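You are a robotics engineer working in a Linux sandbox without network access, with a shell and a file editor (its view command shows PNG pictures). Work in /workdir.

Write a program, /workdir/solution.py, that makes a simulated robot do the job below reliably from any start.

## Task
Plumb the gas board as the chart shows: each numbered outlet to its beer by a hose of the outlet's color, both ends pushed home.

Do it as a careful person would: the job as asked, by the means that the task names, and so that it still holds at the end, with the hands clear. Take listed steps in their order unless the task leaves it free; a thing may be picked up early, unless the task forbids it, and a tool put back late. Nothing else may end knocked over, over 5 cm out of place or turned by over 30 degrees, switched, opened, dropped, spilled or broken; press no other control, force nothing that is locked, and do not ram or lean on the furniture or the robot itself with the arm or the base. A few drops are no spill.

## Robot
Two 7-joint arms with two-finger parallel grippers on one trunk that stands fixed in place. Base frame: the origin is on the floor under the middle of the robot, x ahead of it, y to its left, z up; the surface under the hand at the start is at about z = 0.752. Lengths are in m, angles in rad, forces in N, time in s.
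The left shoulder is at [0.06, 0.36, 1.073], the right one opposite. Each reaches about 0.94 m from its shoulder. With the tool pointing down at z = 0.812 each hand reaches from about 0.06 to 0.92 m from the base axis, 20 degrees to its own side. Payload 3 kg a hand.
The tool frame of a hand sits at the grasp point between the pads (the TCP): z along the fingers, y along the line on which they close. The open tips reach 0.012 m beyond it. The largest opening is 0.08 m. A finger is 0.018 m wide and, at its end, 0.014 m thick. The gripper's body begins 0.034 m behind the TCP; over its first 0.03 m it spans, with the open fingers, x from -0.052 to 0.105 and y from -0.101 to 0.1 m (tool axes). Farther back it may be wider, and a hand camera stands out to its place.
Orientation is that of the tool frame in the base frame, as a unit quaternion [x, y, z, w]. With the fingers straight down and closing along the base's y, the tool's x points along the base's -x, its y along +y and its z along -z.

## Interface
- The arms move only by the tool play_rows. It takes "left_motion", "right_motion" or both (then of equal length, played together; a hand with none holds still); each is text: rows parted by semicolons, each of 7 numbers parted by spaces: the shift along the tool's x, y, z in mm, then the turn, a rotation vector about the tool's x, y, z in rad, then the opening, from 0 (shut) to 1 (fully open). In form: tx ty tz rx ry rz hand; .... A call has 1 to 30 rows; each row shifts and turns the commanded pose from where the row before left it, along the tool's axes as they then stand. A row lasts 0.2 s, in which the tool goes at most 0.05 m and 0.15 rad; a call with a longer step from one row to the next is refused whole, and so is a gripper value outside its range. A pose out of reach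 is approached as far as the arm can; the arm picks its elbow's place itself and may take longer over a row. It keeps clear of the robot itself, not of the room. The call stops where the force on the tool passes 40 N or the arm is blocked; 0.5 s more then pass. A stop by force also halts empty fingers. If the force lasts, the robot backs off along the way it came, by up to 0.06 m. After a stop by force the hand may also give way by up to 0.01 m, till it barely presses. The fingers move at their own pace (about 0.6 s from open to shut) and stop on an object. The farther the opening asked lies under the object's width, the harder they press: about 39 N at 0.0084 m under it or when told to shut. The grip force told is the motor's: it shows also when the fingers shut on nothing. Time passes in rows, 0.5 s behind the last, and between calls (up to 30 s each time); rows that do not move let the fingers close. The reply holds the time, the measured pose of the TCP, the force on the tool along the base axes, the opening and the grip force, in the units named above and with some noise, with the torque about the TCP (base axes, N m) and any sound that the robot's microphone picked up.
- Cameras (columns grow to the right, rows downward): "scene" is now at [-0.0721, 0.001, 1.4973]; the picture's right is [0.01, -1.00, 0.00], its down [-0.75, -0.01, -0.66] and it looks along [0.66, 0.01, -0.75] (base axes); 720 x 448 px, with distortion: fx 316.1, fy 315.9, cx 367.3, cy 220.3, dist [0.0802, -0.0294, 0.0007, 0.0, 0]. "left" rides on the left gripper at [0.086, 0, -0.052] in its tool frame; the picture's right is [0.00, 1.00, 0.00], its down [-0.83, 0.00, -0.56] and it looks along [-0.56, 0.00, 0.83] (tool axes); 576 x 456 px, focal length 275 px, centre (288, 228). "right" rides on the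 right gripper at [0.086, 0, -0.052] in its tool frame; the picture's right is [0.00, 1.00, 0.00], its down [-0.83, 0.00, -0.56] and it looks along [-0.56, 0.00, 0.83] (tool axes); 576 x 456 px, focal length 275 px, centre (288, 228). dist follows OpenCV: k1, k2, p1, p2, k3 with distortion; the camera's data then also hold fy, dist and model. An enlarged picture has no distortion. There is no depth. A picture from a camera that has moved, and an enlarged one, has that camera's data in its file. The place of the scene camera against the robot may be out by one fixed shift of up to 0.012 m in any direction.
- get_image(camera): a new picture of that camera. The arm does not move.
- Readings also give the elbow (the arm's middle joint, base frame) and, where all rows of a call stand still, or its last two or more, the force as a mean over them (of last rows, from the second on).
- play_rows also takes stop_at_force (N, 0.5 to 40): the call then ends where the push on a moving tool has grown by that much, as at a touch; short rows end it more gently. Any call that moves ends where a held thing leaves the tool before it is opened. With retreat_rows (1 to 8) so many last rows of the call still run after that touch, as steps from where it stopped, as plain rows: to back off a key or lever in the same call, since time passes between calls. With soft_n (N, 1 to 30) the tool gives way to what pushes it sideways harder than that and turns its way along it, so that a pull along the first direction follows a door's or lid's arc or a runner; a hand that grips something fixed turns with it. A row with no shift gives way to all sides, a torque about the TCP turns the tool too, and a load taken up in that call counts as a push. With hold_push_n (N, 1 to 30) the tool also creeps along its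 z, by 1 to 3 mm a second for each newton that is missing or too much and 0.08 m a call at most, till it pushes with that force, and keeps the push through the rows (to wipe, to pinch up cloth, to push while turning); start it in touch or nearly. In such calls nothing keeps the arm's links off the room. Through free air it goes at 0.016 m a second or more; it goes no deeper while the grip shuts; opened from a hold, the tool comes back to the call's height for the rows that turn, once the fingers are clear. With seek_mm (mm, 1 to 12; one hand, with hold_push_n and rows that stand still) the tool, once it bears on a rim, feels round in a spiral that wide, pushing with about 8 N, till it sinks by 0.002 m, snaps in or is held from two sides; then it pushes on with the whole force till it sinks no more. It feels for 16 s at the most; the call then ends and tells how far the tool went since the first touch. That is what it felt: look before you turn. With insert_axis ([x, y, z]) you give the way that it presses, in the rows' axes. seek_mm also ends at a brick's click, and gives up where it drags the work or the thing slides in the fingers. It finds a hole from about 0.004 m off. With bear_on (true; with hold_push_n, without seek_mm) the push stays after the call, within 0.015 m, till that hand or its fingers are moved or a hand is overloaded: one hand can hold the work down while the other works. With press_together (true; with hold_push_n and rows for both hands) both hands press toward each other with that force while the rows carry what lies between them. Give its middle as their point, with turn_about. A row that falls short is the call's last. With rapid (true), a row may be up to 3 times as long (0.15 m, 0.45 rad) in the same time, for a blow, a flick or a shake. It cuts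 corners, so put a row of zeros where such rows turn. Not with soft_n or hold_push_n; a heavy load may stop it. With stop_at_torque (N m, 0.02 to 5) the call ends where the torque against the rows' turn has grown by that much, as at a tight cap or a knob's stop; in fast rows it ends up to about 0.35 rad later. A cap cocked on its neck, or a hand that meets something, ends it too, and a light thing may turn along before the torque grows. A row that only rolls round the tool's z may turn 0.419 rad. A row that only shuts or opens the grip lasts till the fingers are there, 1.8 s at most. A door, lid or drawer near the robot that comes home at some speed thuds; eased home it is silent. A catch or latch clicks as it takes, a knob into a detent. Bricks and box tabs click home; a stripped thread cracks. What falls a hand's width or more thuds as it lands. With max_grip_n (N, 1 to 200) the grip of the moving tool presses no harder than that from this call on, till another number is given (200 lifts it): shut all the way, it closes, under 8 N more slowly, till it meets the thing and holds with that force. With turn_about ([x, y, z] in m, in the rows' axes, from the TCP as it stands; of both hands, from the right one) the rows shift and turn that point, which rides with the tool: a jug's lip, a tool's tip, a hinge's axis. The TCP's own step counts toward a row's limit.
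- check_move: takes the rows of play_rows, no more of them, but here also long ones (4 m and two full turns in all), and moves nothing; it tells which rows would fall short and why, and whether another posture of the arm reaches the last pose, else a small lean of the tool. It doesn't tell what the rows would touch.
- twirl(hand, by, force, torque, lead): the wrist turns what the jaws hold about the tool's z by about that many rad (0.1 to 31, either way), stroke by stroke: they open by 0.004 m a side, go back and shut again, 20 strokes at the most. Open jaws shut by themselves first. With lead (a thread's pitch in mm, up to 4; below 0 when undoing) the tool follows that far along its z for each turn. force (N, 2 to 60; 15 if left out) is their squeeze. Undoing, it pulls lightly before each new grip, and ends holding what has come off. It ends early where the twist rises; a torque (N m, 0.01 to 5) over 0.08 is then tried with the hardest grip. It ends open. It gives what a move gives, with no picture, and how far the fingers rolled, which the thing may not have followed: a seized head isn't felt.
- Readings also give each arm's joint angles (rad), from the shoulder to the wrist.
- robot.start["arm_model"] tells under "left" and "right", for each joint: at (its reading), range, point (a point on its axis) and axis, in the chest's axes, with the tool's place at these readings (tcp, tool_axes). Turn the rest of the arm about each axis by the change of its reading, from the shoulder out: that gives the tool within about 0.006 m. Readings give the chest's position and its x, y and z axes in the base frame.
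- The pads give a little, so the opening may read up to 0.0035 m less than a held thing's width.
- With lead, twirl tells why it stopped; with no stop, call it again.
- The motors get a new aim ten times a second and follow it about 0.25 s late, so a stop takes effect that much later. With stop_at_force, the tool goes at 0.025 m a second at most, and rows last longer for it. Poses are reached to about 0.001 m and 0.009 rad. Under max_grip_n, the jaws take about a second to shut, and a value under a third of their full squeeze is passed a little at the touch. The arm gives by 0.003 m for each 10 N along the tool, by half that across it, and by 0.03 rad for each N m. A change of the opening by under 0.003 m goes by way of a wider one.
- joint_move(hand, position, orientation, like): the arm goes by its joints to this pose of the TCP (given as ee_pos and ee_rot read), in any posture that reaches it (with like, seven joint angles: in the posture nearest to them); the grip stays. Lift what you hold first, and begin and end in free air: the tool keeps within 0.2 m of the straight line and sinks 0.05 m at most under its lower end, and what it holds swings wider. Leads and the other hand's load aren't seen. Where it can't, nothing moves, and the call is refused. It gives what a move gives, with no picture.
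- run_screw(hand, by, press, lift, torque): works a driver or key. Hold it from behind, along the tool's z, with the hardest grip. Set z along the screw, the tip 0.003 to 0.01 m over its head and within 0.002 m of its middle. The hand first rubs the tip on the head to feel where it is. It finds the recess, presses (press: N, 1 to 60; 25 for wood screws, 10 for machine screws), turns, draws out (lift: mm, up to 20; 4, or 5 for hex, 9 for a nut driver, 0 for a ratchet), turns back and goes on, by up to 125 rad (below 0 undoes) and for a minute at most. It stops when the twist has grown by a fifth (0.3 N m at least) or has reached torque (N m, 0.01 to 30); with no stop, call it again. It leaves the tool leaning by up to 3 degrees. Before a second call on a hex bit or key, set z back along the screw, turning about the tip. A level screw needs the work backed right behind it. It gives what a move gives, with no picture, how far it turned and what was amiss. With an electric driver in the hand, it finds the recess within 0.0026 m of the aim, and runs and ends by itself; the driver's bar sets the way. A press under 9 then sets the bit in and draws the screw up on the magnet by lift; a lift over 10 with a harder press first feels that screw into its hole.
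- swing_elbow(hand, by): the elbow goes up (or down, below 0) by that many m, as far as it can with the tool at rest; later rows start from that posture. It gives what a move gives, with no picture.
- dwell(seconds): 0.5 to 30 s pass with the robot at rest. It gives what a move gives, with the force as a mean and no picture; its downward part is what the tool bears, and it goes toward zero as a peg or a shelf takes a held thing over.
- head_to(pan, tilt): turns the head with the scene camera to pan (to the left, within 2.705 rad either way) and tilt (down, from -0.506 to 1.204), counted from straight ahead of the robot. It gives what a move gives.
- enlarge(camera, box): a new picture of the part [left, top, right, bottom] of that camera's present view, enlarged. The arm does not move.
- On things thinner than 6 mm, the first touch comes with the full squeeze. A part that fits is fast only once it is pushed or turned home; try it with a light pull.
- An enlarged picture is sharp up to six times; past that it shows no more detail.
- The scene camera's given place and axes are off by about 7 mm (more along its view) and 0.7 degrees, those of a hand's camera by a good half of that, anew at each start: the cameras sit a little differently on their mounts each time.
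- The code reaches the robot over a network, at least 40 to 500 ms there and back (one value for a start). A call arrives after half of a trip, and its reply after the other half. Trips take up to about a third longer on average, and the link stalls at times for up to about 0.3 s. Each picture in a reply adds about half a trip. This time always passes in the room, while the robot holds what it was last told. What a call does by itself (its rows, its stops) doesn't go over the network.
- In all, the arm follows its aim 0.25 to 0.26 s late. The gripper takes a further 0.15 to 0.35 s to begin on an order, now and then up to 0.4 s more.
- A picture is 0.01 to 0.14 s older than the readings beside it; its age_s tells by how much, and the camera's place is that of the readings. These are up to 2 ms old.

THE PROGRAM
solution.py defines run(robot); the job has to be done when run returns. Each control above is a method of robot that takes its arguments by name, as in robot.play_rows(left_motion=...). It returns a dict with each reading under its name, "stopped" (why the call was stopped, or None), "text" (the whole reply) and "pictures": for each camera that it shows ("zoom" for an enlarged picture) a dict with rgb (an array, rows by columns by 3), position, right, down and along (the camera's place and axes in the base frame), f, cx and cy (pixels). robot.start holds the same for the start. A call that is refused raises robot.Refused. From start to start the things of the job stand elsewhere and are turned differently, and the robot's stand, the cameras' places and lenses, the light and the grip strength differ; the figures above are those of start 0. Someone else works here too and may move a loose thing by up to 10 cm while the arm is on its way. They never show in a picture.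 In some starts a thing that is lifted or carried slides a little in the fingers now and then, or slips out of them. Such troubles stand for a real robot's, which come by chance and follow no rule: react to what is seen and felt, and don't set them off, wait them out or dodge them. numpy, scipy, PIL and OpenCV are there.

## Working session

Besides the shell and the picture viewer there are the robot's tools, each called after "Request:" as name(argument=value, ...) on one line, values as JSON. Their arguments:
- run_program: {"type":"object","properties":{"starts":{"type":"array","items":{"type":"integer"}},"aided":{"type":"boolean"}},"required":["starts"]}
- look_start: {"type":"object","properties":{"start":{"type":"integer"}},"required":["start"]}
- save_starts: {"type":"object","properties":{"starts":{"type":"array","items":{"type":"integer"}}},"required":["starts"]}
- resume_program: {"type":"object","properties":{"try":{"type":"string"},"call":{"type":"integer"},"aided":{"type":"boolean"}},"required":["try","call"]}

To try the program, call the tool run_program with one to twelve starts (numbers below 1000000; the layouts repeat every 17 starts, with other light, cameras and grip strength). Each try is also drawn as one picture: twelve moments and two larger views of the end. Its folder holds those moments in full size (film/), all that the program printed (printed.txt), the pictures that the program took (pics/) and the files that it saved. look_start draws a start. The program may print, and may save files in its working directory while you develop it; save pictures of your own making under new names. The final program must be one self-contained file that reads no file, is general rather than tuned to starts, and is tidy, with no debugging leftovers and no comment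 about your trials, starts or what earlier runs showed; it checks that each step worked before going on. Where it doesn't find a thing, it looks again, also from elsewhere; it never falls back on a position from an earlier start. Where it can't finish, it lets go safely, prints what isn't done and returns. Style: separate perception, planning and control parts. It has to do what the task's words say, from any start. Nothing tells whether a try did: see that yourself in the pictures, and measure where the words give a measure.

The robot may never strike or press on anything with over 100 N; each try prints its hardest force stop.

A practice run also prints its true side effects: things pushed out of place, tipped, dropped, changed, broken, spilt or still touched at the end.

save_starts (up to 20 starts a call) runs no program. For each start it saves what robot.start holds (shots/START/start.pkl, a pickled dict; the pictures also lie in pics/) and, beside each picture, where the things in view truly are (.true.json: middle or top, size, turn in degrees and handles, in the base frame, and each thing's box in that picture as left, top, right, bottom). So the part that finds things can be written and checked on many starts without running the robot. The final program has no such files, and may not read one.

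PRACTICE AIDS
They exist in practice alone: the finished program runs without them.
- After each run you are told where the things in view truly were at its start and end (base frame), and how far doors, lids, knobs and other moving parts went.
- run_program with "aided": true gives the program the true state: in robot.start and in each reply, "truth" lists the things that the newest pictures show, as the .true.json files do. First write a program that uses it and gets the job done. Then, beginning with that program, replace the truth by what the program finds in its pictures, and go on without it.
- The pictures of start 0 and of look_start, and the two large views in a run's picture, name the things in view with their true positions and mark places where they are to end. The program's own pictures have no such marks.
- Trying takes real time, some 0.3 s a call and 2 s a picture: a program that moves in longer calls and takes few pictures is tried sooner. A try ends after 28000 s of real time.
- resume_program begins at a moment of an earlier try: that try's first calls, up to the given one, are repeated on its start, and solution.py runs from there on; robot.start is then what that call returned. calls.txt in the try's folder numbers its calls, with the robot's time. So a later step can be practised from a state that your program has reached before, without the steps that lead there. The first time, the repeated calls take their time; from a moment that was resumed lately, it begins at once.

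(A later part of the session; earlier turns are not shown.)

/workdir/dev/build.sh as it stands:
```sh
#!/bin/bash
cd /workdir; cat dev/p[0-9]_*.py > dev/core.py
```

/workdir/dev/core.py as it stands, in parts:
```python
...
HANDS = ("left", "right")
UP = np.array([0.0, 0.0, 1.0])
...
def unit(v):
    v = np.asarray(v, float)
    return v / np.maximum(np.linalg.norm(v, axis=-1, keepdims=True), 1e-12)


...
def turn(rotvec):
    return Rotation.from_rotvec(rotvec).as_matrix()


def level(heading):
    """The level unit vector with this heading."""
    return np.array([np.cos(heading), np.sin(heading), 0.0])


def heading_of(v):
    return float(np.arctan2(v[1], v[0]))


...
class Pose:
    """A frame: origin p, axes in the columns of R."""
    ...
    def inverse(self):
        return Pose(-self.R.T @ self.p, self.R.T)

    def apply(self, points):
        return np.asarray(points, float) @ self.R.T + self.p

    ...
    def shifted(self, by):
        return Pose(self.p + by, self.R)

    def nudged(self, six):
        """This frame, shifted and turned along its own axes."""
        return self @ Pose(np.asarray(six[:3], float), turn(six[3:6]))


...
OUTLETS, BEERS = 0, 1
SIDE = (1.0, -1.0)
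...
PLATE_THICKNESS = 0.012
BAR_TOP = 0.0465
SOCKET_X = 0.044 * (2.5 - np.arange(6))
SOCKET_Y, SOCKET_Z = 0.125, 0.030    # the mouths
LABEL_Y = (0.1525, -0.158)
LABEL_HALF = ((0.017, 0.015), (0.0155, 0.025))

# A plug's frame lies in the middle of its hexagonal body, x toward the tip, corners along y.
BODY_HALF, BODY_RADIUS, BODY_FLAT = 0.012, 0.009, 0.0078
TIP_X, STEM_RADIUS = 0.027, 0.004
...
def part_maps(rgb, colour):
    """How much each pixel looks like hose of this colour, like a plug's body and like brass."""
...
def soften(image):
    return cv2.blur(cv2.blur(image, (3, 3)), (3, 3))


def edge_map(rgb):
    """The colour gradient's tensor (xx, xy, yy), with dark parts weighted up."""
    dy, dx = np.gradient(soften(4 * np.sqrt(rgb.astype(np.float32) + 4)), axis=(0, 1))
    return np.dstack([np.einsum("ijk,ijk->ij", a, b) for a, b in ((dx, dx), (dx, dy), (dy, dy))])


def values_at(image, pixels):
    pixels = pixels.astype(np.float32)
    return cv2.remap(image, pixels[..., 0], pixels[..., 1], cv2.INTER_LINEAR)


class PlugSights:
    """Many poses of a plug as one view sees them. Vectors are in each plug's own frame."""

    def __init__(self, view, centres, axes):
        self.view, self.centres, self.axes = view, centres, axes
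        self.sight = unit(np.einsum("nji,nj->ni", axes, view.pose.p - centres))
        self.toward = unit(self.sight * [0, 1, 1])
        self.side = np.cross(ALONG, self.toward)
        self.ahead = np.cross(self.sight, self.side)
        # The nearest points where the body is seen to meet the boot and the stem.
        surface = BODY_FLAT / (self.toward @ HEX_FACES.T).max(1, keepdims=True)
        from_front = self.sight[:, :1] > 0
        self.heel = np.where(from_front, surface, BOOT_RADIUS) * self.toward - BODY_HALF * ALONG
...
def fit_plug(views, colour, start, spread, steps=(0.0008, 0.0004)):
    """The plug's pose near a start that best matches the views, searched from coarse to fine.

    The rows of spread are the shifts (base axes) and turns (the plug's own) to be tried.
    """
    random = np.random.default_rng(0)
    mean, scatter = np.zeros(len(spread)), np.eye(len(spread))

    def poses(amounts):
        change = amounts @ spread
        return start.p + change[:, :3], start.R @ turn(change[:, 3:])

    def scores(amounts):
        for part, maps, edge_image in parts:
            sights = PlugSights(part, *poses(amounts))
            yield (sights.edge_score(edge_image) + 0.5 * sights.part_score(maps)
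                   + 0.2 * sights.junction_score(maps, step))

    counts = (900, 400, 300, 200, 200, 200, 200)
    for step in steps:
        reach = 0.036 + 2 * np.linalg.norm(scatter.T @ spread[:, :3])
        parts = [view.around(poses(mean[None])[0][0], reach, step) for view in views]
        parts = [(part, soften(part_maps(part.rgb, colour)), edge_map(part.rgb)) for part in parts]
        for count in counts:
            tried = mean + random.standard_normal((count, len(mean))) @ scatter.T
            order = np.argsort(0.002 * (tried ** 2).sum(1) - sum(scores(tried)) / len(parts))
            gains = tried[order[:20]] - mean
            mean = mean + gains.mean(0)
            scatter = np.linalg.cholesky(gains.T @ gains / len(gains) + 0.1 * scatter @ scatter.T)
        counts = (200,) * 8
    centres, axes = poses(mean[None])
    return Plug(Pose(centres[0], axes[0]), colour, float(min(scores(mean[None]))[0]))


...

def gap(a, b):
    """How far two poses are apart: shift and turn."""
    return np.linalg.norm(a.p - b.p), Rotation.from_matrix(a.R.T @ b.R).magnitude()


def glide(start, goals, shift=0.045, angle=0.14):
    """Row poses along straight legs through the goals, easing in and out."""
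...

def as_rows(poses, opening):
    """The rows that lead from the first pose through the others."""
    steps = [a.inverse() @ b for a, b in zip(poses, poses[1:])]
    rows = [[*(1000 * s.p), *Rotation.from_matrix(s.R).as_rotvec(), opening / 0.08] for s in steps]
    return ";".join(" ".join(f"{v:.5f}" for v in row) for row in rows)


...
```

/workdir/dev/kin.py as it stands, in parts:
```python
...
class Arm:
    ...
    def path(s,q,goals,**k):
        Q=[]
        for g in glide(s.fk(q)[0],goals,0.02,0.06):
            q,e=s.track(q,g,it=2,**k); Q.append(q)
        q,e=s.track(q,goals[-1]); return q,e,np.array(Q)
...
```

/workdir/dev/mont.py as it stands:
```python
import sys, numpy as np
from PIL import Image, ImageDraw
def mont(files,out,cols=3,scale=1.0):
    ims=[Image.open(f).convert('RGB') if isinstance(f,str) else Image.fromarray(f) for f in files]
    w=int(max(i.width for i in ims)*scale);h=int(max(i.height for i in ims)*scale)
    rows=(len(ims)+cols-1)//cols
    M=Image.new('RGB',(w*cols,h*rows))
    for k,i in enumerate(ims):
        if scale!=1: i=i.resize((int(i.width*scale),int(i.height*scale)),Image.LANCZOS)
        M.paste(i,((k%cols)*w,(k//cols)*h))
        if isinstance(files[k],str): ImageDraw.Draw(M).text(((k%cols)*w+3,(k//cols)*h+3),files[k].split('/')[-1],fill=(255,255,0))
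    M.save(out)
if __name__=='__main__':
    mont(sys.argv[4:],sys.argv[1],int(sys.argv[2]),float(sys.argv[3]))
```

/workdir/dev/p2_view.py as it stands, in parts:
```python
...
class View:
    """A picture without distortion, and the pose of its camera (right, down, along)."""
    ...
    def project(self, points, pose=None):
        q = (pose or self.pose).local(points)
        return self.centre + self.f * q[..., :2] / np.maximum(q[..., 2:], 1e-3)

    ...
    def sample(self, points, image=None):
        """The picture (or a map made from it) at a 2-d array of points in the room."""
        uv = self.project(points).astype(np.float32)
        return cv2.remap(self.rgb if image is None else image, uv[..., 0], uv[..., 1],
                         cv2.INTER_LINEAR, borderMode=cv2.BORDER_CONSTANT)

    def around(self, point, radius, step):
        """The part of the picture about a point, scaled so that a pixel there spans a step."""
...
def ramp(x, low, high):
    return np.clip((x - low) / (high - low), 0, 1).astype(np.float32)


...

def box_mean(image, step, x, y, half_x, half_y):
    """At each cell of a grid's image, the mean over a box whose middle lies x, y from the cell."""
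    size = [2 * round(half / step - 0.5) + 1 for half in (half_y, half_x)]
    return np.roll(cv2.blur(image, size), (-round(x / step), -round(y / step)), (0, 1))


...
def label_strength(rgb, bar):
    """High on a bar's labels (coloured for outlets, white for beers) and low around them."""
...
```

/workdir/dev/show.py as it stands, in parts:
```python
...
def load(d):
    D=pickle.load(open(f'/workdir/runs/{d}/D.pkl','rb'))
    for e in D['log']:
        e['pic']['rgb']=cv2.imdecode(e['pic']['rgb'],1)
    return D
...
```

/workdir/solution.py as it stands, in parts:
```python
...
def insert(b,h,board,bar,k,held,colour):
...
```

View /workdir/tmp/m.png

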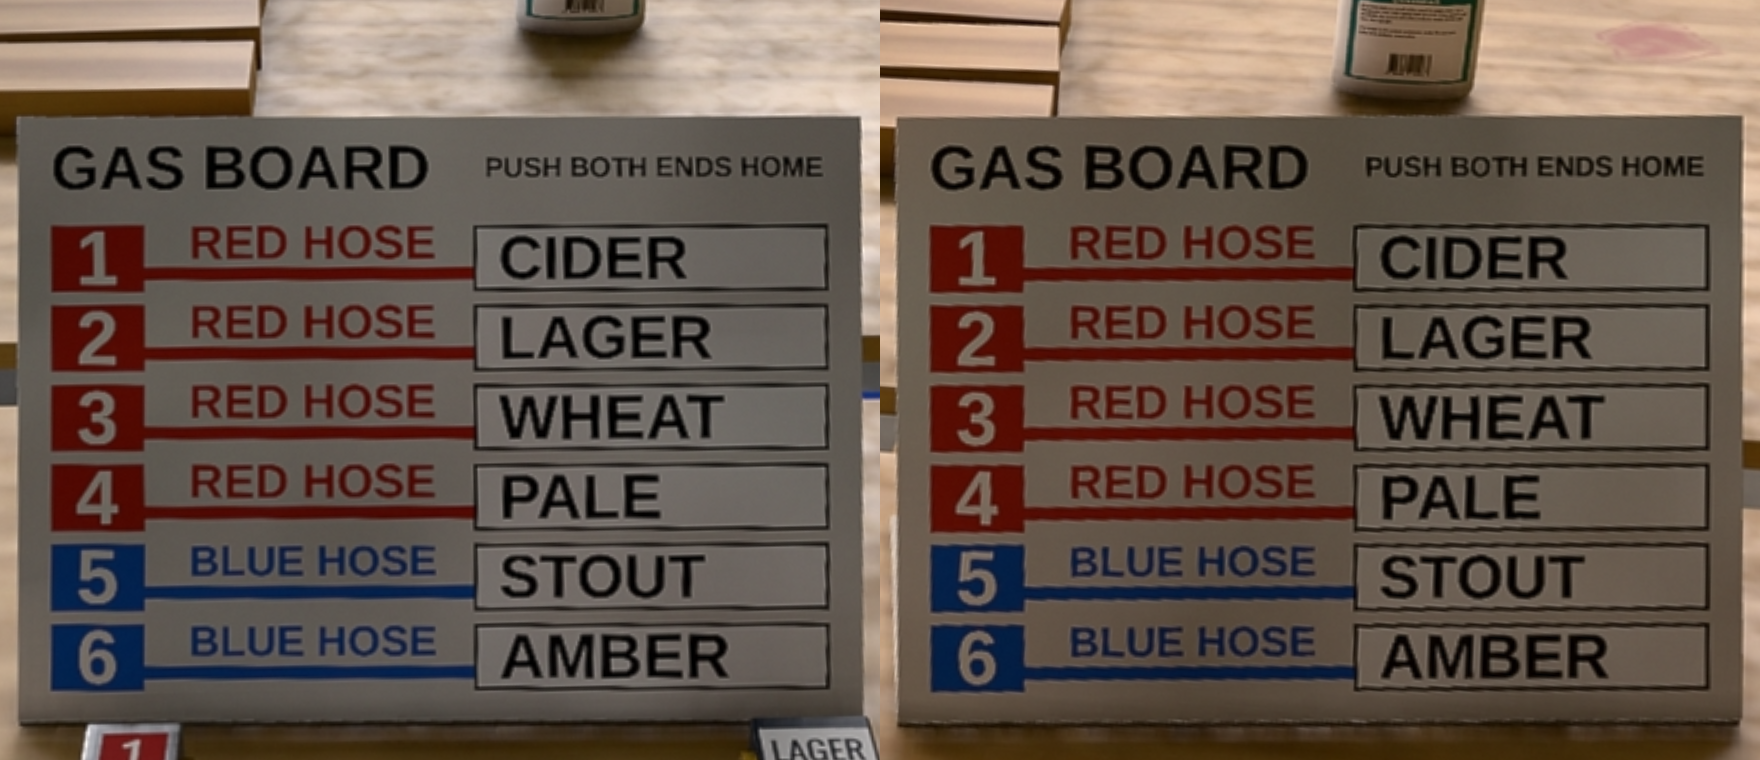

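```bash
cd /workdir; python3 - <<'E'
import re
p='dev/p1_dims.py'; s=open(p).read()
s=s.replace('''# A plug's frame lies''','''# The chart's frame lies in the middle of its foot: y to the left, z up along its face.
CHART_HALF_WIDTH, CHART_HEIGHT, CHART_LEAN = 0.21, 0.30, np.radians(30)
ROW_Z = 0.231 - 0.04 * np.arange(6)
NUMBER_Y, NUMBER_HALF = 0.171, (0.023, 0.0165)
NAME_Y, NAME_HALF = -0.1055, (0.0885, 0.0165)
LINE_DROP = 0.0075                   # of the line from number to name, under the row's middle

# A plug's frame lies''')
open(p,'w').write(s)
p='dev/p2_view.py'; s=open(p).read()
s=s.replace('''def box_mean(''','''def values_at(image, pixels):
    pixels = pixels.astype(np.float32)
    return cv2.remap(image, pixels[..., 0], pixels[..., 1], cv2.INTER_LINEAR)


def climb(score, mean, scatter, counts):
    """Raise a score by rounds of random tries, each drawn from the best of the round before."""
    random = np.random.default_rng(0)
    for count in counts:
        tried = mean + random.standard_normal((count, len(mean))) @ scatter.T
        gains = tried[np.argsort(-score(tried))[:20]] - mean
        mean = mean + gains.mean(0)
        scatter = np.linalg.cholesky(gains.T @ gains / len(gains) + 0.1 * scatter @ scatter.T)
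    return mean, scatter


def box_mean(''')
s=s.replace('''        uv = self.project(points).astype(np.float32)
        return cv2.remap(self.rgb if image is None else image, uv[..., 0], uv[..., 1],
                         cv2.INTER_LINEAR, borderMode=cv2.BORDER_CONSTANT)
''','''        return values_at(self.rgb if image is None else image, self.project(points))
''')
open(p,'w').write(s)
p='dev/p3_plug.py'; s=open(p).read()
s=s.replace('''def values_at(image, pixels):
    pixels = pixels.astype(np.float32)
    return cv2.remap(image, pixels[..., 0], pixels[..., 1], cv2.INTER_LINEAR)


''','')
s=s.replace('''    random = np.random.default_rng(0)
    mean, scatter = np.zeros''','''    mean, scatter = np.zeros''')
a=s.index("    counts = (900, 400"); b=s.index("    centres, axes = poses(mean[None])\n    return Plug")
s=s[:a]+'''    def merit(amounts):
        return sum(scores(amounts)) / len(views) - 0.002 * (amounts ** 2).sum(1)

    counts = (900, 400, 300, 200, 200, 200, 200)
    for step in steps:
        reach = 0.036 + 2 * np.linalg.norm(scatter.T @ spread[:, :3])
        parts = [view.around(poses(mean[None])[0][0], reach, step) for view in views]
        parts = [(part, soften(part_maps(part.rgb, colour)), edge_map(part.rgb)) for part in parts]
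        mean, scatter = climb(merit, mean, scatter, counts)
        counts = (200,) * 8
'''+s[b:]
open(p,'w').write(s)
E
git mv 2>/dev/null; mv dev/p3_plug.py dev/p4_plug.py; mv dev/p5_ctl.py dev/p7_ctl.py
cat > dev/p3_chart.py <<'E'


# ----------------------------------------------------------------------------------------------
# Perception: the chart
# ----------------------------------------------------------------------------------------------

@dataclass
class Line:
    """One row of the chart: the socket at either bar, and the colour of the hose."""
    sockets: tuple
    colour: str
    name: str


def find_chart(view, board):
    """The chart's frame by its coloured boxes and lines, or None."""
    left, right = NUMBER_Y + NUMBER_HALF[0], NUMBER_Y - NUMBER_HALF[0]
    end = NAME_Y + NAME_HALF[0]
    along = np.linspace(end + 0.005, right - 0.015, 4)
    inked = [(left - 0.005, 0), (right + 0.005, 0)] + [(y, -LINE_DROP) for y in along]
    blank = [(left + 0.005, 0), (right - 0.008, 0.005), (end - 0.006, -LINE_DROP)]
    blank += [(y, -0.02) for y in (NUMBER_Y, along[1], along[2])]
    spots = np.array([[0, y, row + z] for y, z in inked + blank for row in ROW_Z])
    signs = np.repeat([1, -1], len(spots) // 2) / (len(spots) // 2)
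    ink = cv2.blur(label_strength(view.rgb, OUTLETS), (5, 5))

    def frames(tries):
        feet = board.apply(np.insert(tries[:, :2], 2, -PLATE_THICKNESS, axis=1))
        return feet, board.R @ turn(np.outer(tries[:, 2], UP)) @ turn(np.outer(tries[:, 3], [0, 1, 0]))

    def score(tries):
        feet, axes = frames(tries)
        return view.sample(spots @ axes.transpose(0, 2, 1) + feet[:, None], ink) @ signs

    tries = np.array(list(itertools.product(np.arange(0.14, 0.42, 0.008), np.arange(-0.2, 0.2, 0.008),
                                            np.radians(np.arange(-30, 31, 3)), [CHART_LEAN])))
    best = tries[np.concatenate([score(part) for part in np.array_split(tries, 10)]).argmax()]
    best = climb(score, best, np.diag([0.005, 0.005, 0.03, 0.02]), (200,) * 8)[0][None]
    return Pose(*(part[0] for part in frames(best))) if score(best)[0] > 0.2 else None


def patch(view, middle, right, up, half):
    """An upright picture of a flat rectangle in the room."""
    across, down = np.meshgrid(*(np.arange(-h, h, 0.0004) for h in half))
    return view.sample(middle + across[..., None] * right - down[..., None] * up)


def lettering(rgb, dark):
    """The print on a patch, cut to its extent and brought to one size and contrast."""
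    grey = rgb.min(-1).astype(np.float32) * (-1 if dark else 1)
    ink = ramp(grey, *np.percentile(grey, (35, 97)) + [0, 1])
    rows, columns = (np.flatnonzero((ink > 0.6).sum(axis) > 2) for axis in (1, 0))
    if min(len(rows), len(columns)) < 4:
        return np.zeros((24, 96), np.float32)
    ink = ink[rows[0]:rows[-1] + 1, columns[0]:columns[-1] + 1]
    return ndimage.gaussian_filter(cv2.resize(ink, (96, 24), interpolation=cv2.INTER_AREA), (1, 1.2))


def likeness(a, b):
    """How well two prints agree, strip by strip, so that other letter widths do no harm."""
    def strip(image, first):
        part = image[:, first:first + 16].ravel()
        return unit(part - part.mean())

    return np.mean([max(strip(a, first) @ strip(b, other)
                        for other in range(max(first - 5, 0), min(first + 5, 80) + 1))
                    for first in range(0, 81, 8)])


def pair_up(ours, theirs):
    """For each of our prints the index of its like among theirs; None if that's in doubt."""
    table = np.array([[likeness(a, b) for b in theirs] for a in ours])
    rows, match = linear_sum_assignment(-table)
    own = table[rows, match]
    swap_loss = own[:, None] + own - table[:, match] - table[:, match].T + np.eye(len(own))
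    return match if swap_loss.min() > 0.06 and own.min() > 0.3 else None


def read_chart(chart_view, chart, board_view, board):
    """The chart's lines, by matching its numbers and names with the labels; None if unreadable."""
    def printed(y, half):
        return [patch(chart_view, chart.apply([0, y, z]), -chart.R[:, 1], chart.R[:, 2],
                      np.array(half) - 0.003) for z in ROW_Z]

    def labelled(bar):
        return [patch(board_view, board.apply([x, LABEL_Y[bar], BAR_TOP]), -board.R[:, 1], board.R[:, 0],
                      np.array(LABEL_HALF[bar][::-1]) - 0.002) for x in SOCKET_X]

    numbers, outlets = printed(NUMBER_Y, NUMBER_HALF), labelled(OUTLETS)
    matches = [pair_up(*([lettering(rgb, dark) for rgb in group] for group in groups))
               for groups, dark in (((numbers, outlets), False),
                                    ((printed(NAME_Y, NAME_HALF), labelled(BEERS)), True))]
    if any(match is None for match in matches):
        return None
    reds = [rgb[..., 0].mean() > rgb[..., 2].mean() for rgb in outlets]
    return [Line((outlet, beer), "red" if reds[outlet] else "blue", f"outlet {row + 1}")
            for row, (outlet, beer) in enumerate(zip(*matches))]
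E
bash dev/build.sh
cat > tmp/g.py <<'E'
import sys,time; sys.path.insert(0,'/workdir/dev')
from show import *
import core
np.set_printoptions(precision=2,suppress=True)
ims=[]
for r in ['009_start2','009_start9','009_start11','007_start2','007_start9']:
    D=load(r); L=D['log']
    if not [e for e in L if e['tag']=='chart']: continue
    v=View(L[3]['pic'],D['err']['scene']); bv=View(L[2]['pic'],D['err']['scene']); board=D['board']
    t=time.time(); c=find_chart(v,board); print(r,time.time()-t,c.p.round(4),heading_of(c.R[:,1])-np.pi/2,np.arcsin(-c.R[2,0]),bv.f)
    log=[]; o=core.pair_up
    def pu(a,b):
        print(np.array([[likeness(x,y) for y in b] for x in a])); ims.append((np.vstack([np.hstack(a),np.hstack(b)])*255).astype(np.uint8)); return o(a,b)
    core.pair_up=pu; print(read_chart(v,c,bv,board)); core.pair_up=o
mont([np.dstack([i]*3) for i in ims],'tmp/m.png',2,1.5)
E
python3 tmp/g.py
```

```text
009_start2 0.4594883918762207 [ 0.81 -0.02  0.74] -0.016195487688153154 0.5166845356569965 1600.9
[[ 0.21  0.28  0.18 -0.13  0.09  0.05]
 [ 0.25  0.94  0.57 -0.17  0.07  0.17]
 [ 0.42  0.56  0.93 -0.1   0.47  0.6 ]
 [ 0.11 -0.24 -0.1   0.91 -0.09  0.11]
 [ 0.21  0.13  0.56 -0.02  0.95  0.65]
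 [ 0.19  0.05  0.5   0.24  0.58  0.94]]
[[0.62 0.63 0.86 0.36 0.41 0.42]
 [0.87 0.51 0.65 0.33 0.59 0.22]
 [0.34 0.4  0.25 0.18 0.43 0.8 ]
 [0.37 0.34 0.43 0.88 0.38 0.35]
 [0.48 0.89 0.6  0.39 0.4  0.37]
 [0.57 0.43 0.55 0.31 0.88 0.23]]
None
009_start9 0.2504575252532959 [ 0.93 -0.11  0.74] 0.12706721586133352 0.5412511360765825 1654.4
[[ 0.22  0.3   0.2  -0.16  0.1   0.06]
 [ 0.25  0.92  0.57 -0.18  0.08  0.19]
 [ 0.46  0.51  0.94 -0.14  0.5   0.62]
 [ 0.09 -0.27 -0.13  0.92 -0.11  0.07]
 [ 0.3   0.13  0.55 -0.09  0.94  0.66]
 [ 0.28  0.03  0.49  0.19  0.58  0.92]]
[[0.62 0.58 0.85 0.36 0.39 0.4 ]
 [0.86 0.49 0.64 0.34 0.57 0.18]
 [0.32 0.26 0.23 0.18 0.42 0.84]
 [0.35 0.32 0.41 0.88 0.38 0.35]
 [0.46 0.79 0.59 0.4  0.39 0.33]
 [0.57 0.43 0.54 0.32 0.88 0.23]]
None
009_start11 0.25169944763183594 [0.84 0.12 0.74] -0.05421421918212754 0.536971073888743 1571.5
[[ 0.22  0.35  0.25 -0.14  0.14  0.12]
 [ 0.22  0.92  0.58 -0.14  0.13  0.19]
 [ 0.42  0.52  0.91 -0.08  0.45  0.61]
 [ 0.15 -0.22 -0.11  0.87 -0.12  0.1 ]
 [ 0.28  0.13  0.55 -0.    0.94  0.65]
 [ 0.2   0.07  0.48  0.22  0.6   0.93]]
[[0.64 0.61 0.86 0.35 0.39 0.41]
 [0.87 0.5  0.63 0.33 0.54 0.27]
 [0.32 0.39 0.23 0.17 0.41 0.81]
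 [0.37 0.33 0.41 0.88 0.36 0.36]
 [0.47 0.9  0.62 0.38 0.39 0.39]
 [0.58 0.4  0.54 0.32 0.84 0.24]]
None
```

View /workdir/tmp/m.png

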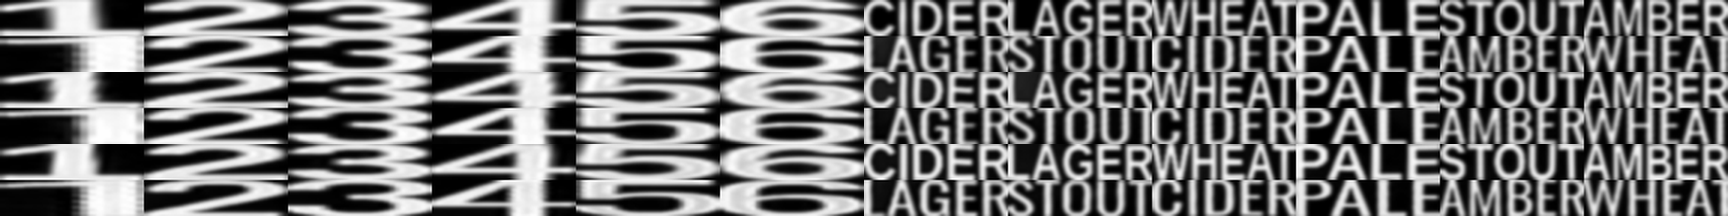

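```bash
cd /workdir; sed -i 's/swap_loss.min() > 0.06 and own.min() > 0.3/swap_loss.min() > 0.1 and own.mean() > 0.5/' dev/p3_chart.py; bash dev/build.sh; cat > tmp/h.py <<'E'
import sys,time; sys.path.insert(0,'/workdir/dev')
from show import *
ims=[]
for r in ['009_start2','009_start9','009_start11']:
    D=load(r); L=D['log']; ims.append(L[1]['pic']['rgb'])
    ims.append([e for e in L if e['tag']=='survey'][1]['pic']['rgb'])
for r in ['006_start8','006_start16']:
    D=pickle.load(open(f'runs/{r}/D.pkl','rb')); ims+=[D['s_left'].rgb,D['s_right'].rgb]
D=load('009_start9'); ims+=[D['log'][i]['pic']['rgb'] for i in (5,7)]
mont(ims,'tmp/m.png',3,0.85)
E
python3 tmp/h.py
```

```text
(no output)
```

View /workdir/tmp/m.png

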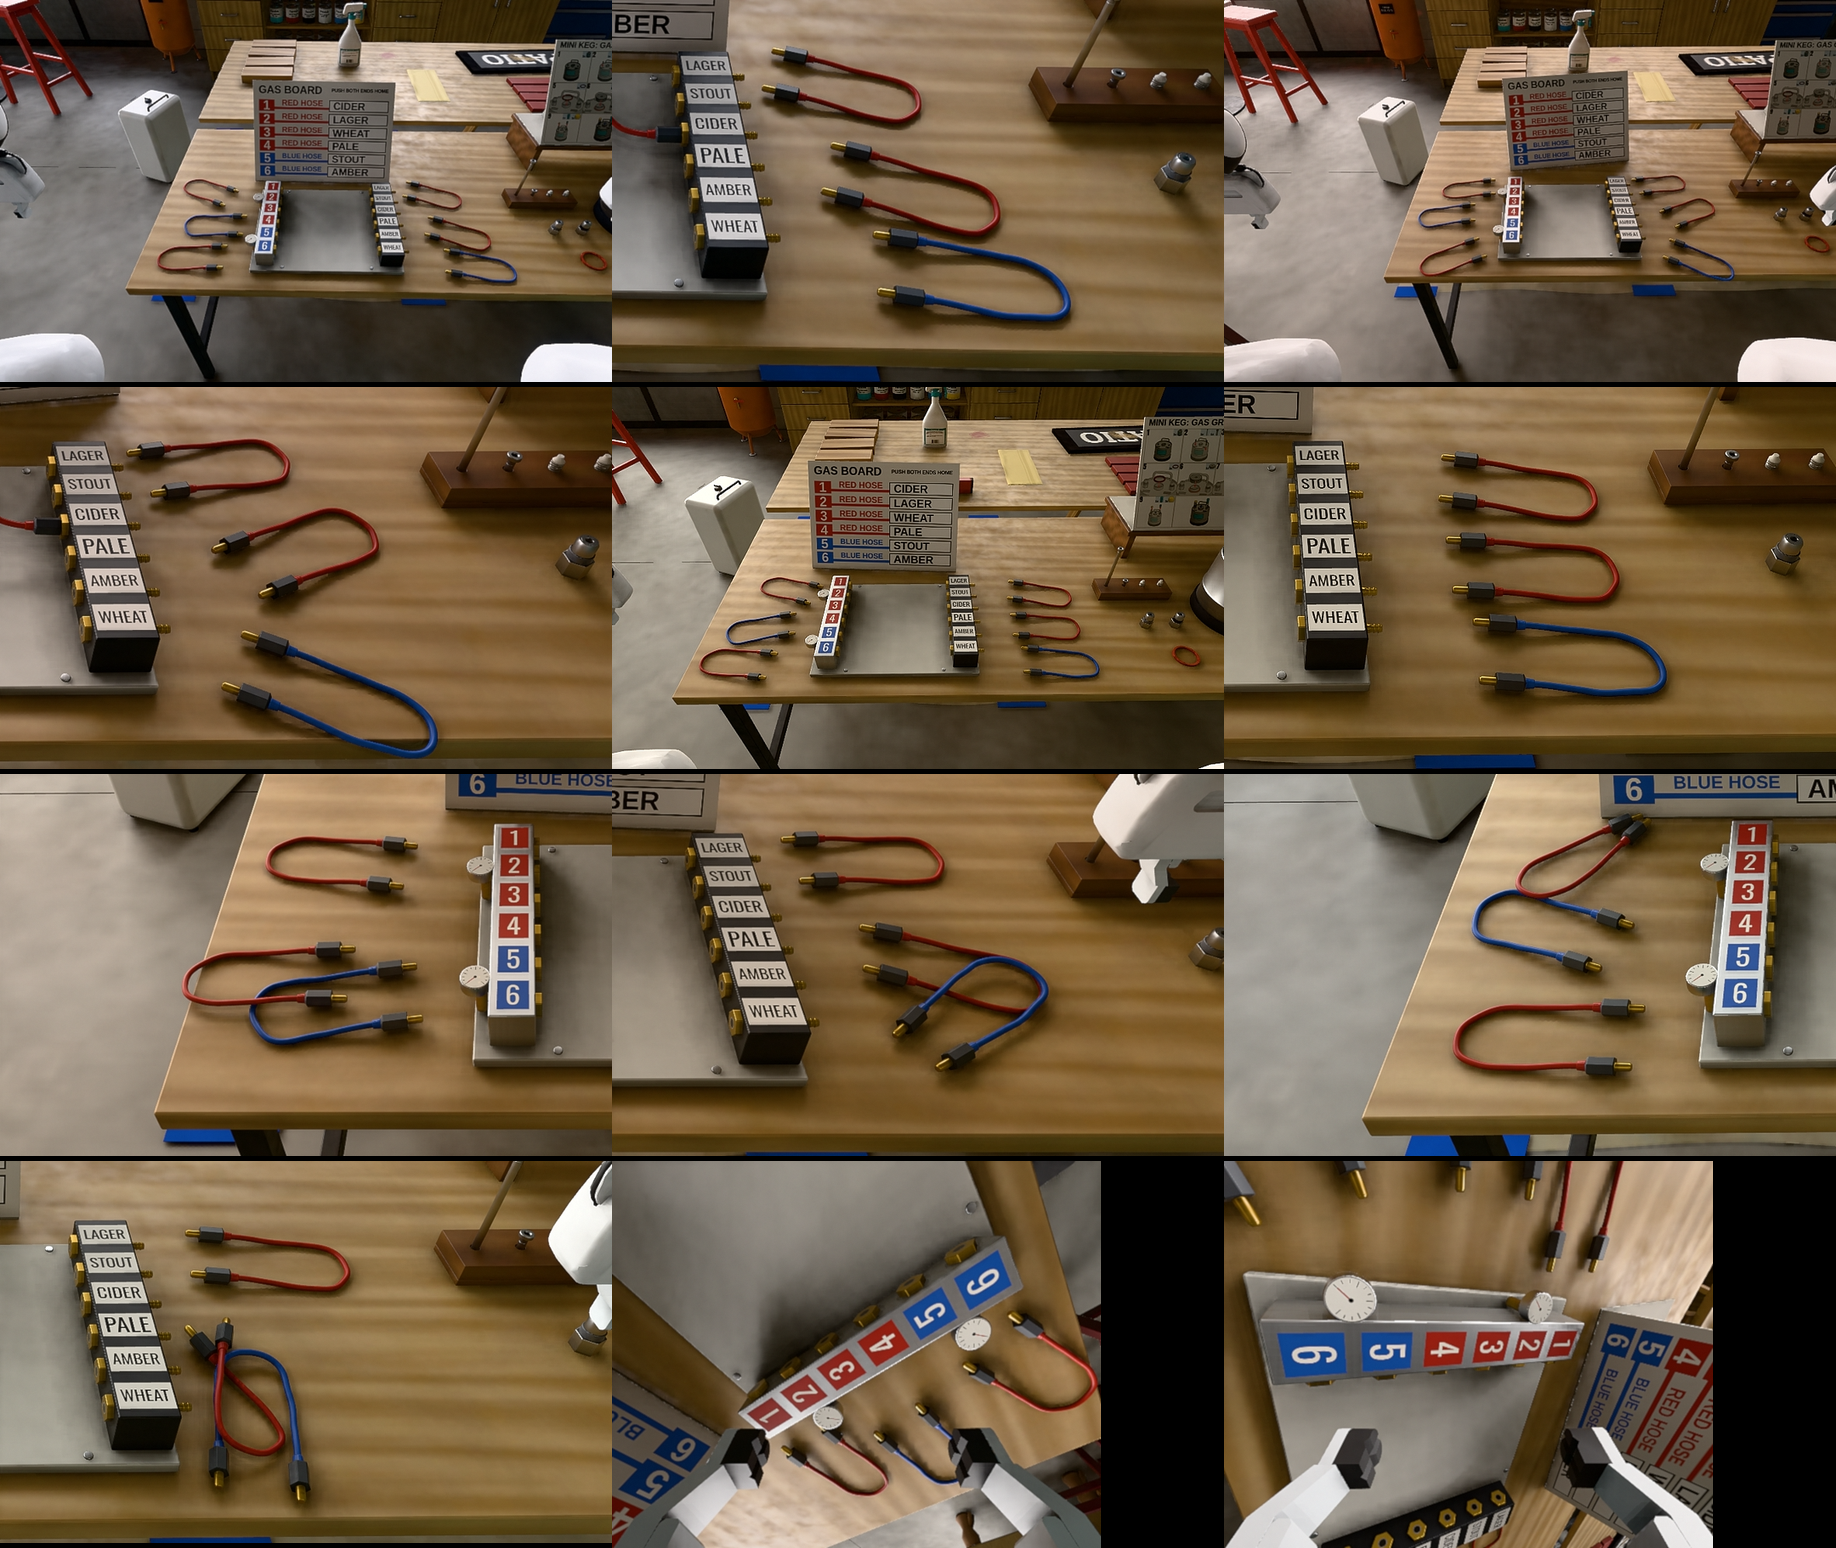

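```bash
cd /workdir; python3 - <<'E'
import pickle
S=pickle.load(open('shots/0/start.pkl','rb'))
for k,v in S.items():
    if k not in('pictures','text'): print(k,v)
E
```

```text
stopped None
clock 0.0
left_ee_pos [0.6388, 0.2517, 1.0099]
left_ee_rot [-0.001, 1.0, 0.0, 0.0]
left_contact_force [0.8, -0.1, 1.1]
left_moment [-0.03, 0.0, -0.01]
left_opening 0.0801
left_grasp_force 0.1
left_joint angles [0.119, 0.185, 0.07, 1.995, -0.016, 0.963, 0.195]
left_elbow [0.1914, 0.3389, 1.3687]
right_ee_pos [0.5292, -0.1315, 1.1042]
right_ee_rot [0.0, 1.0, 0.0, 0.0]
right_contact_force [0.0, -0.1, 0.5]
right_moment [-0.02, 0.0, -0.02]
right_opening 0.0801
right_grasp_force 0.0
right_joint angles [0.356, -0.101, 0.093, 2.1, 0.01, 1.143, 0.445]
right_elbow [0.1053, -0.3357, 1.3976]
chest position [-0.0001, 0.0001, 1.073]
chest axes [[1.0, 0.0004, 0.0], [-0.0004, 1.0, 0.0], [0.0, 0.0, 1.0]]
head pan, tilt [0.01, 0.843]
arm_model {'left': {'at': [0.11851, 0.18413, 0.06946, 1.99509, -0.01553, 0.9629, 0.19635], 'range': [[-2.86234, 2.86234], [-1.72788, 1.72788], [-2.86234, 2.86234], [0.10472, 3.03687], [-2.86234, 2.86234], [-0.57596, 3.12414], [-3.64774, 2.07694]], 'point': [[0.06, 0.36, 0.0], [0.06, 0.36, 0.0], [0.1175, 0.3532, 0.3107], [0.1971, 0.3379, 0.2956], [0.5528, 0.2687, 0.144], [0.5528, 0.2687, 0.144], [0.6391, 0.2516, 0.037]], 'axis': [[0.0, 0.0, -1.0], [0.1183, 0.993, 0.0], [-0.1818, 0.0217, -0.9831], [0.1858, 0.9825, -0.0127], [-0.8051, 0.1597, 0.5712], [0.1945, 0.9809, 0.0], [0.0, 0.0, 1.0]], 'slides': [False, False, False, False, False, False, False], 'tcp': [0.6391, 0.2515, -0.063], 'tool_axes': [[-1.0, -0.0005, 0.0], [-0.0005, 1.0, 0.0], [0.0, 0.0, -1.0]]}, 'right': {'at': [0.35692, -0.10158, 0.09303, 2.1005, 0.01047, 1.14232, 0.44488], 'range': [[-2.86234, 2.86234], [-1.72788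, 1.72788], [-2.86234, 2.86234], [0.10472, 3.03687], [-2.86234, 2.86234], [-0.57596, 3.12414], [-3.64774, 2.07694]], 'point': [[0.06, -0.36, 0.0], [0.06, -0.36, 0.0], [0.03, -0.3712, 0.3144], [0.1039, -0.3355, 0.3227], [0.4497, -0.1695, 0.2382], [0.4497, -0.1695, 0.2382], [0.5291, -0.1316, 0.1312]], 'axis': [[0.0, 0.0, 1.0], [-0.3494, 0.937, 0.0], [-0.095, -0.0354, 0.9948], [-0.4345, 0.9006, -0.0094], [0.8209, 0.3917, -0.4155], [-0.4306, 0.9025, 0.0], [-0.0001, 0.0, -1.0]], 'slides': [False, False, False, False, False, False, False], 'tcp': [0.5291, -0.1316, 0.0312], 'tool_axes': [[-1.0, -0.0004, 0.0001], [-0.0004, 1.0, 0.0], [-0.0001, 0.0, -1.0]]}}
```

```bash
cd /workdir; python3 dev/mont.py tmp/m.png 2 1.2 runs/009_start9/film/02_57s.png runs/009_start9/film/03_86s.png runs/009_start9/film/06_195s.png runs/009_start9/film/08_305s.png; head -c 1500 runs/009_start9/calls.txt; tail -n 3 runs/009_start9/calls.txt | cut -c1-300
```

```text
1 3.1 s play_rows
2 3.3 s check_move
3 3.5 s check_move
4 4.9 s head_to
5 5.1 s get_image
6 5.5 s enlarge
7 7.6 s enlarge
8 7.9 s enlarge
9 12.2 s play_rows
10 12.4 s get_image
11 17.1 s play_rows
12 17.2 s get_image
13 21.9 s play_rows
14 22.1 s get_image
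15 24.3 s play_rows
16 24.5 s get_image
17 28.9 s play_rows
18 32.4 s play_rows
19 32.7 s get_image
20 37.4 s play_rows
21 37.7 s get_image
22 42.3 s play_rows
23 42.6 s get_image
24 44.8 s play_rows
25 45.0 s get_image
26 48.9 s play_rows
27 50.4 s enlarge
28 56.9 s play_rows
29 57.1 s get_image
30 59.2 s play_rows
31 59.4 s get_image
32 60.8 s play_rows
33 61.7 s play_rows
34 62.6 s play_rows
35 64.2 s play_rows
36 65.6 s play_rows
37 72.4 s play_rows
38 73.9 s play_rows
39 74.1 s enlarge
40 79.1 s play_rows
41 79.3 s get_image
42 79.7 s enlarge
43 81.7 s play_rows
44 81.9 s get_image
45 85.9 s play_rows
46 86.1 s get_image
47 87.8 s play_rows
48 88.8 s play_rows
49 89.0 s get_image
50 90.5 s play_rows
51 90.8 s enlarge
52 94.7 s play_rows
53 96.6 s play_rows
54 96.8 s enlarge
55 97.2 s enlarge
56 98.3 s play_rows
57 99.3 s play_rows
58 100.3 s play_rows
59 102.1 s play_rows
60 103.4 s play_rows
61 104.6 s play_rows
62 105.9 s play_rows
63 107.4 s play_rows
64 108.3 s play_rows
65 110.1 s play_rows
66 111.0 s play_rows
67 111.3 s get_image
68 115.3 s play_rows
69 117.2 s play_rows
70 117.4 s enlarge
71 118.7 s play_rows
72 119.6 s play_rows
73 120.5 s play_rows
74 121.4 s play_rows
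75 123.3 s play_rows
76 124.6 s play_row382 579.3 s joint_move
383 584.5 s joint_move
384 584.8 s enlarge
```

View /workdir/tmp/m.png

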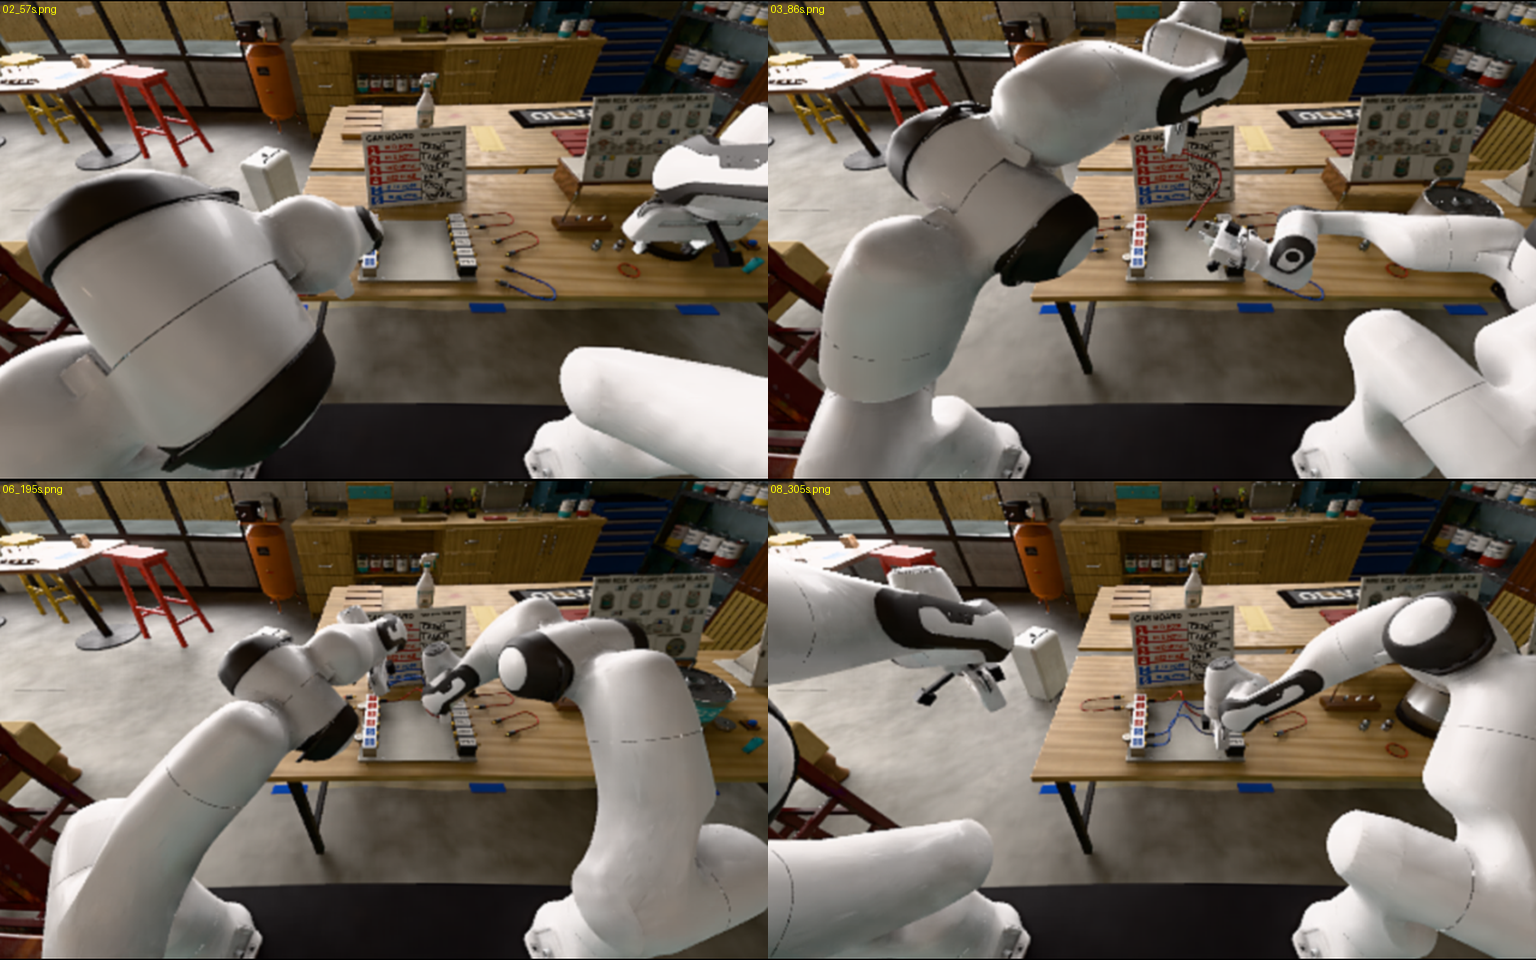

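```bash
cd /workdir; python3 - <<'E'
p='dev/p7_ctl.py'; s=open(p).read()
a=s.index("def gap("); b=s.index("def as_rows(")
moved=s[a:b]; s=s[:a]+s[b:]; open(p,'w').write(s)
p='dev/p0_head.py'; s=open(p).read()
s+='''

def tool_across(position, x, approach):
    """The tool with its x along a thing, and its fingers as near to the approach as that allows."""
    z = unit(approach - x * (approach @ x))
    return Pose(position, np.column_stack([x, np.cross(z, x), z]))


'''+moved.rstrip()+"\n"
open(p,'w').write(s)
E
cat > dev/p5_arm.py <<'E'


# ----------------------------------------------------------------------------------------------
# Planning: the arms' postures
# ----------------------------------------------------------------------------------------------

class Arm:
    """One arm's kinematics, for many postures (rows of joint angles) at once."""

    def __init__(self, start, hand):
        model = start["arm_model"][hand]
        chest = Pose(np.array(start["chest position"]), np.array(start["chest axes"]).T)
        self.side = SIDE[HANDS.index(hand)]
        self.known = np.array(model["at"])
        self.low, self.high = np.array(model["range"]).T
        self.points, self.axes = chest.apply(model["point"]), unit(model["axis"]) @ chest.R.T
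        self.tool = chest @ Pose(np.array(model["tcp"]), np.array(model["tool_axes"]).T)

    def place(self, q):
        """The joints' places, the tool's places and axes, and the Jacobians."""
        turns = turn(((q - self.known)[..., None] * self.axes).reshape(-1, 3)).reshape(-1, 7, 3, 3)
        p, R = np.zeros((len(q), 3)), np.tile(np.eye(3), (len(q), 1, 1))
        joints, axes = np.zeros((2, len(q), 7, 3))
        for k, (point, axis) in enumerate(zip(self.points, self.axes)):
            joints[:, k], axes[:, k] = p + R @ point, R @ axis
            R = R @ turns[:, k]
            p = joints[:, k] - R @ point
        p = p + R @ self.tool.p
        jacobians = np.concatenate([np.cross(axes, p[:, None] - joints), axes], 2).transpose(0, 2, 1)
        return joints, p, R @ self.tool.R, jacobians

    def steer(self, q, goal, steps):
        """Move toward a pose by the least joint motion, as the arm does; also how far off it stays."""
        for _ in range(steps):
            _, p, R, J = self.place(q)
            miss = np.hstack([goal.p - p, Rotation.from_matrix(goal.R @ R.transpose(0, 2, 1)).as_rotvec()])
            Jt = J.transpose(0, 2, 1)
            change = (Jt @ np.linalg.solve(J @ Jt + 1e-4 * np.eye(6), miss[..., None]))[..., 0]
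            change /= np.maximum(1, abs(change).max(1, keepdims=True) / 0.4)
            q = np.clip(q + change, self.low, self.high)
        return q, np.linalg.norm(miss * [1, 1, 1, 0.2, 0.2, 0.2], axis=1)

    def ease(self, q):
        """About 1 for a free posture; 0 at a joint's end, a singularity, or with a link astray."""
        joints, _, _, J = self.place(q)
        elbow, wrist = joints[:, 3], joints[:, 4]
        return np.min([np.minimum(q - self.low, self.high - q).min(1) / 0.4,
                       (np.linalg.svd(J, compute_uv=False)[:, -1] - 0.02) / 0.08,
                       (elbow[:, 2] - 1.05) / 0.1, (wrist[:, 2] - 0.89) / 0.05,
                       (self.side * elbow[:, 1] - 0.12) / 0.1, (elbow[:, 0] + 0.15) / 0.1], 0)

    def follow(self, q, poses):
        """The least ease on the way through the poses from each posture, and where each ends."""
        least = self.ease(q)
        for pose in glide(poses[0], poses[1:]) if len(poses) > 1 else ():
            q, miss = self.steer(q, pose, 3)
            least = np.minimum(least, np.where(miss < 0.003, self.ease(q), -1))
        return least, q

    def best_posture(self, poses, now):
        """The posture at the first pose from which the rest goes easiest, and that ease."""
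        seeds = np.random.default_rng(0).uniform([-1, -1, -1, 1, -2, 0.3, self.low[6]],
                                                 [1.5, 1, 1, 2.6, 2, 2, self.high[6]], (48, 7))
        q, miss = self.steer(np.vstack([now, seeds]), poses[0], 25)
        q = q[(miss < 0.001) & (self.ease(q) > 0)]
        if not len(q):
            return now, -1.0
        least = self.follow(q, poses)[0]
        best = np.argmax(np.minimum(least, 1) - 0.04 * np.linalg.norm(q - now, axis=1))
        return q[best], least[best]
E
bash dev/build.sh
cat > tmp/k.py <<'E'
import sys,pickle,time; sys.path.insert(0,'/workdir/dev')
from core import *
np.set_printoptions(precision=2,suppress=True,linewidth=200); rad=np.radians
S=pickle.load(open('/workdir/shots/0/start.pkl','rb')); A={h:Arm(S,h) for h in HANDS}
now=np.array([-0.18,-0.63,-0.34,2.7,-0.23,1.06,-0.35])
def socket(board,bar,k,depth): return board@Pose(np.array([SOCKET_X[k],SIDE[bar]*(SOCKET_Y-TIP_X+depth),SOCKET_Z]),turn(UP*SIDE[bar]*np.pi/2))
held2=Pose(np.array([0.002,0,0]),np.diag([1.,-1,-1]))
# taker = right arm
for psi in (90,180,-90):
  for dh in (70,90,110):
    for z in (1.0,):
      out=[]
      for bx,by,k in [(0.59,-0.135,5),(0.59,0.08,5),(0.68,-0.135,0),(0.68,0.135,0),(0.59,-0.135,0),(0.68,0.135,5)]:
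        board=Pose(np.array([bx,by,0.752]),np.eye(3)); N=np.array([bx-0.05,by+0.05,z]); ax=unit(-0.89*UP+0.45*level(rad(psi))); d=level(rad(dh))
        g=tool_across(N,ax,d); face=g.nudged([0,0,-0.15,0,0,0])
        sk=socket(board,1,k,0)@held2.inverse()
        wait=Pose(socket(board,0,k,0).p+[0,-0.19,0.1],turn(UP*-np.pi/2)@turn([0,rad(25),0]))@held2.inverse()
        t=time.time(); q,e=A['right'].best_posture([face,g,wait.shifted(UP*0.08),wait,sk.shifted(UP*0.05),sk],now); out.append(e)
      print(psi,dh,z,np.array(out),q,'%.2f'%(time.time()-t))
E
python3 tmp/k.py
```

```text
90 70 1.0 [ 0.82  0.81  0.8  -1.    0.82  0.75] [-0.4   1.05  0.91  2.07  2.06  1.24 -3.13] 0.07
90 90 1.0 [ 0.46  0.5   0.36 -1.    0.46  0.43] [-0.25  1.12  0.73  1.69  1.6   1.37 -2.75] 0.07
90 110 1.0 [ 0.53  0.47  0.21 -1.    0.53  0.13] [ 0.14  1.35  0.33  0.92  1.54  1.8  -2.37] 0.07
180 70 1.0 [ 1.01  1.06  1.17 -1.    1.01  0.74] [-0.45  0.52  1.04  2.09  1.96  0.65 -2.26] 0.07
180 90 1.0 [ 1.05  1.01  1.17 -1.    1.52  0.78] [-0.43  0.8   0.95  1.88  1.43  0.89 -2.01] 0.07
180 110 1.0 [ 1.04  1.    1.18 -1.    1.8   0.83] [-0.3   1.12  0.87  1.46  1.05  1.21 -1.79] 0.07
-90 70 1.0 [ 0.8   0.97  1.17 -1.    0.8   0.68] [-0.6   0.78  1.33  2.28 -0.11 -0.3  -0.96] 0.06
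-90 90 1.0 [ 1.06  1.06  1.17 -1.    1.36  0.91] [-0.49  0.65  1.16  1.89  0.79  0.55 -1.77] 0.06
-90 110 1.0 [ 1.05  1.    1.18 -1.    1.65  0.96] [-0.17  0.94  0.88  1.24  0.5   1.21 -1.56] 0.07
```

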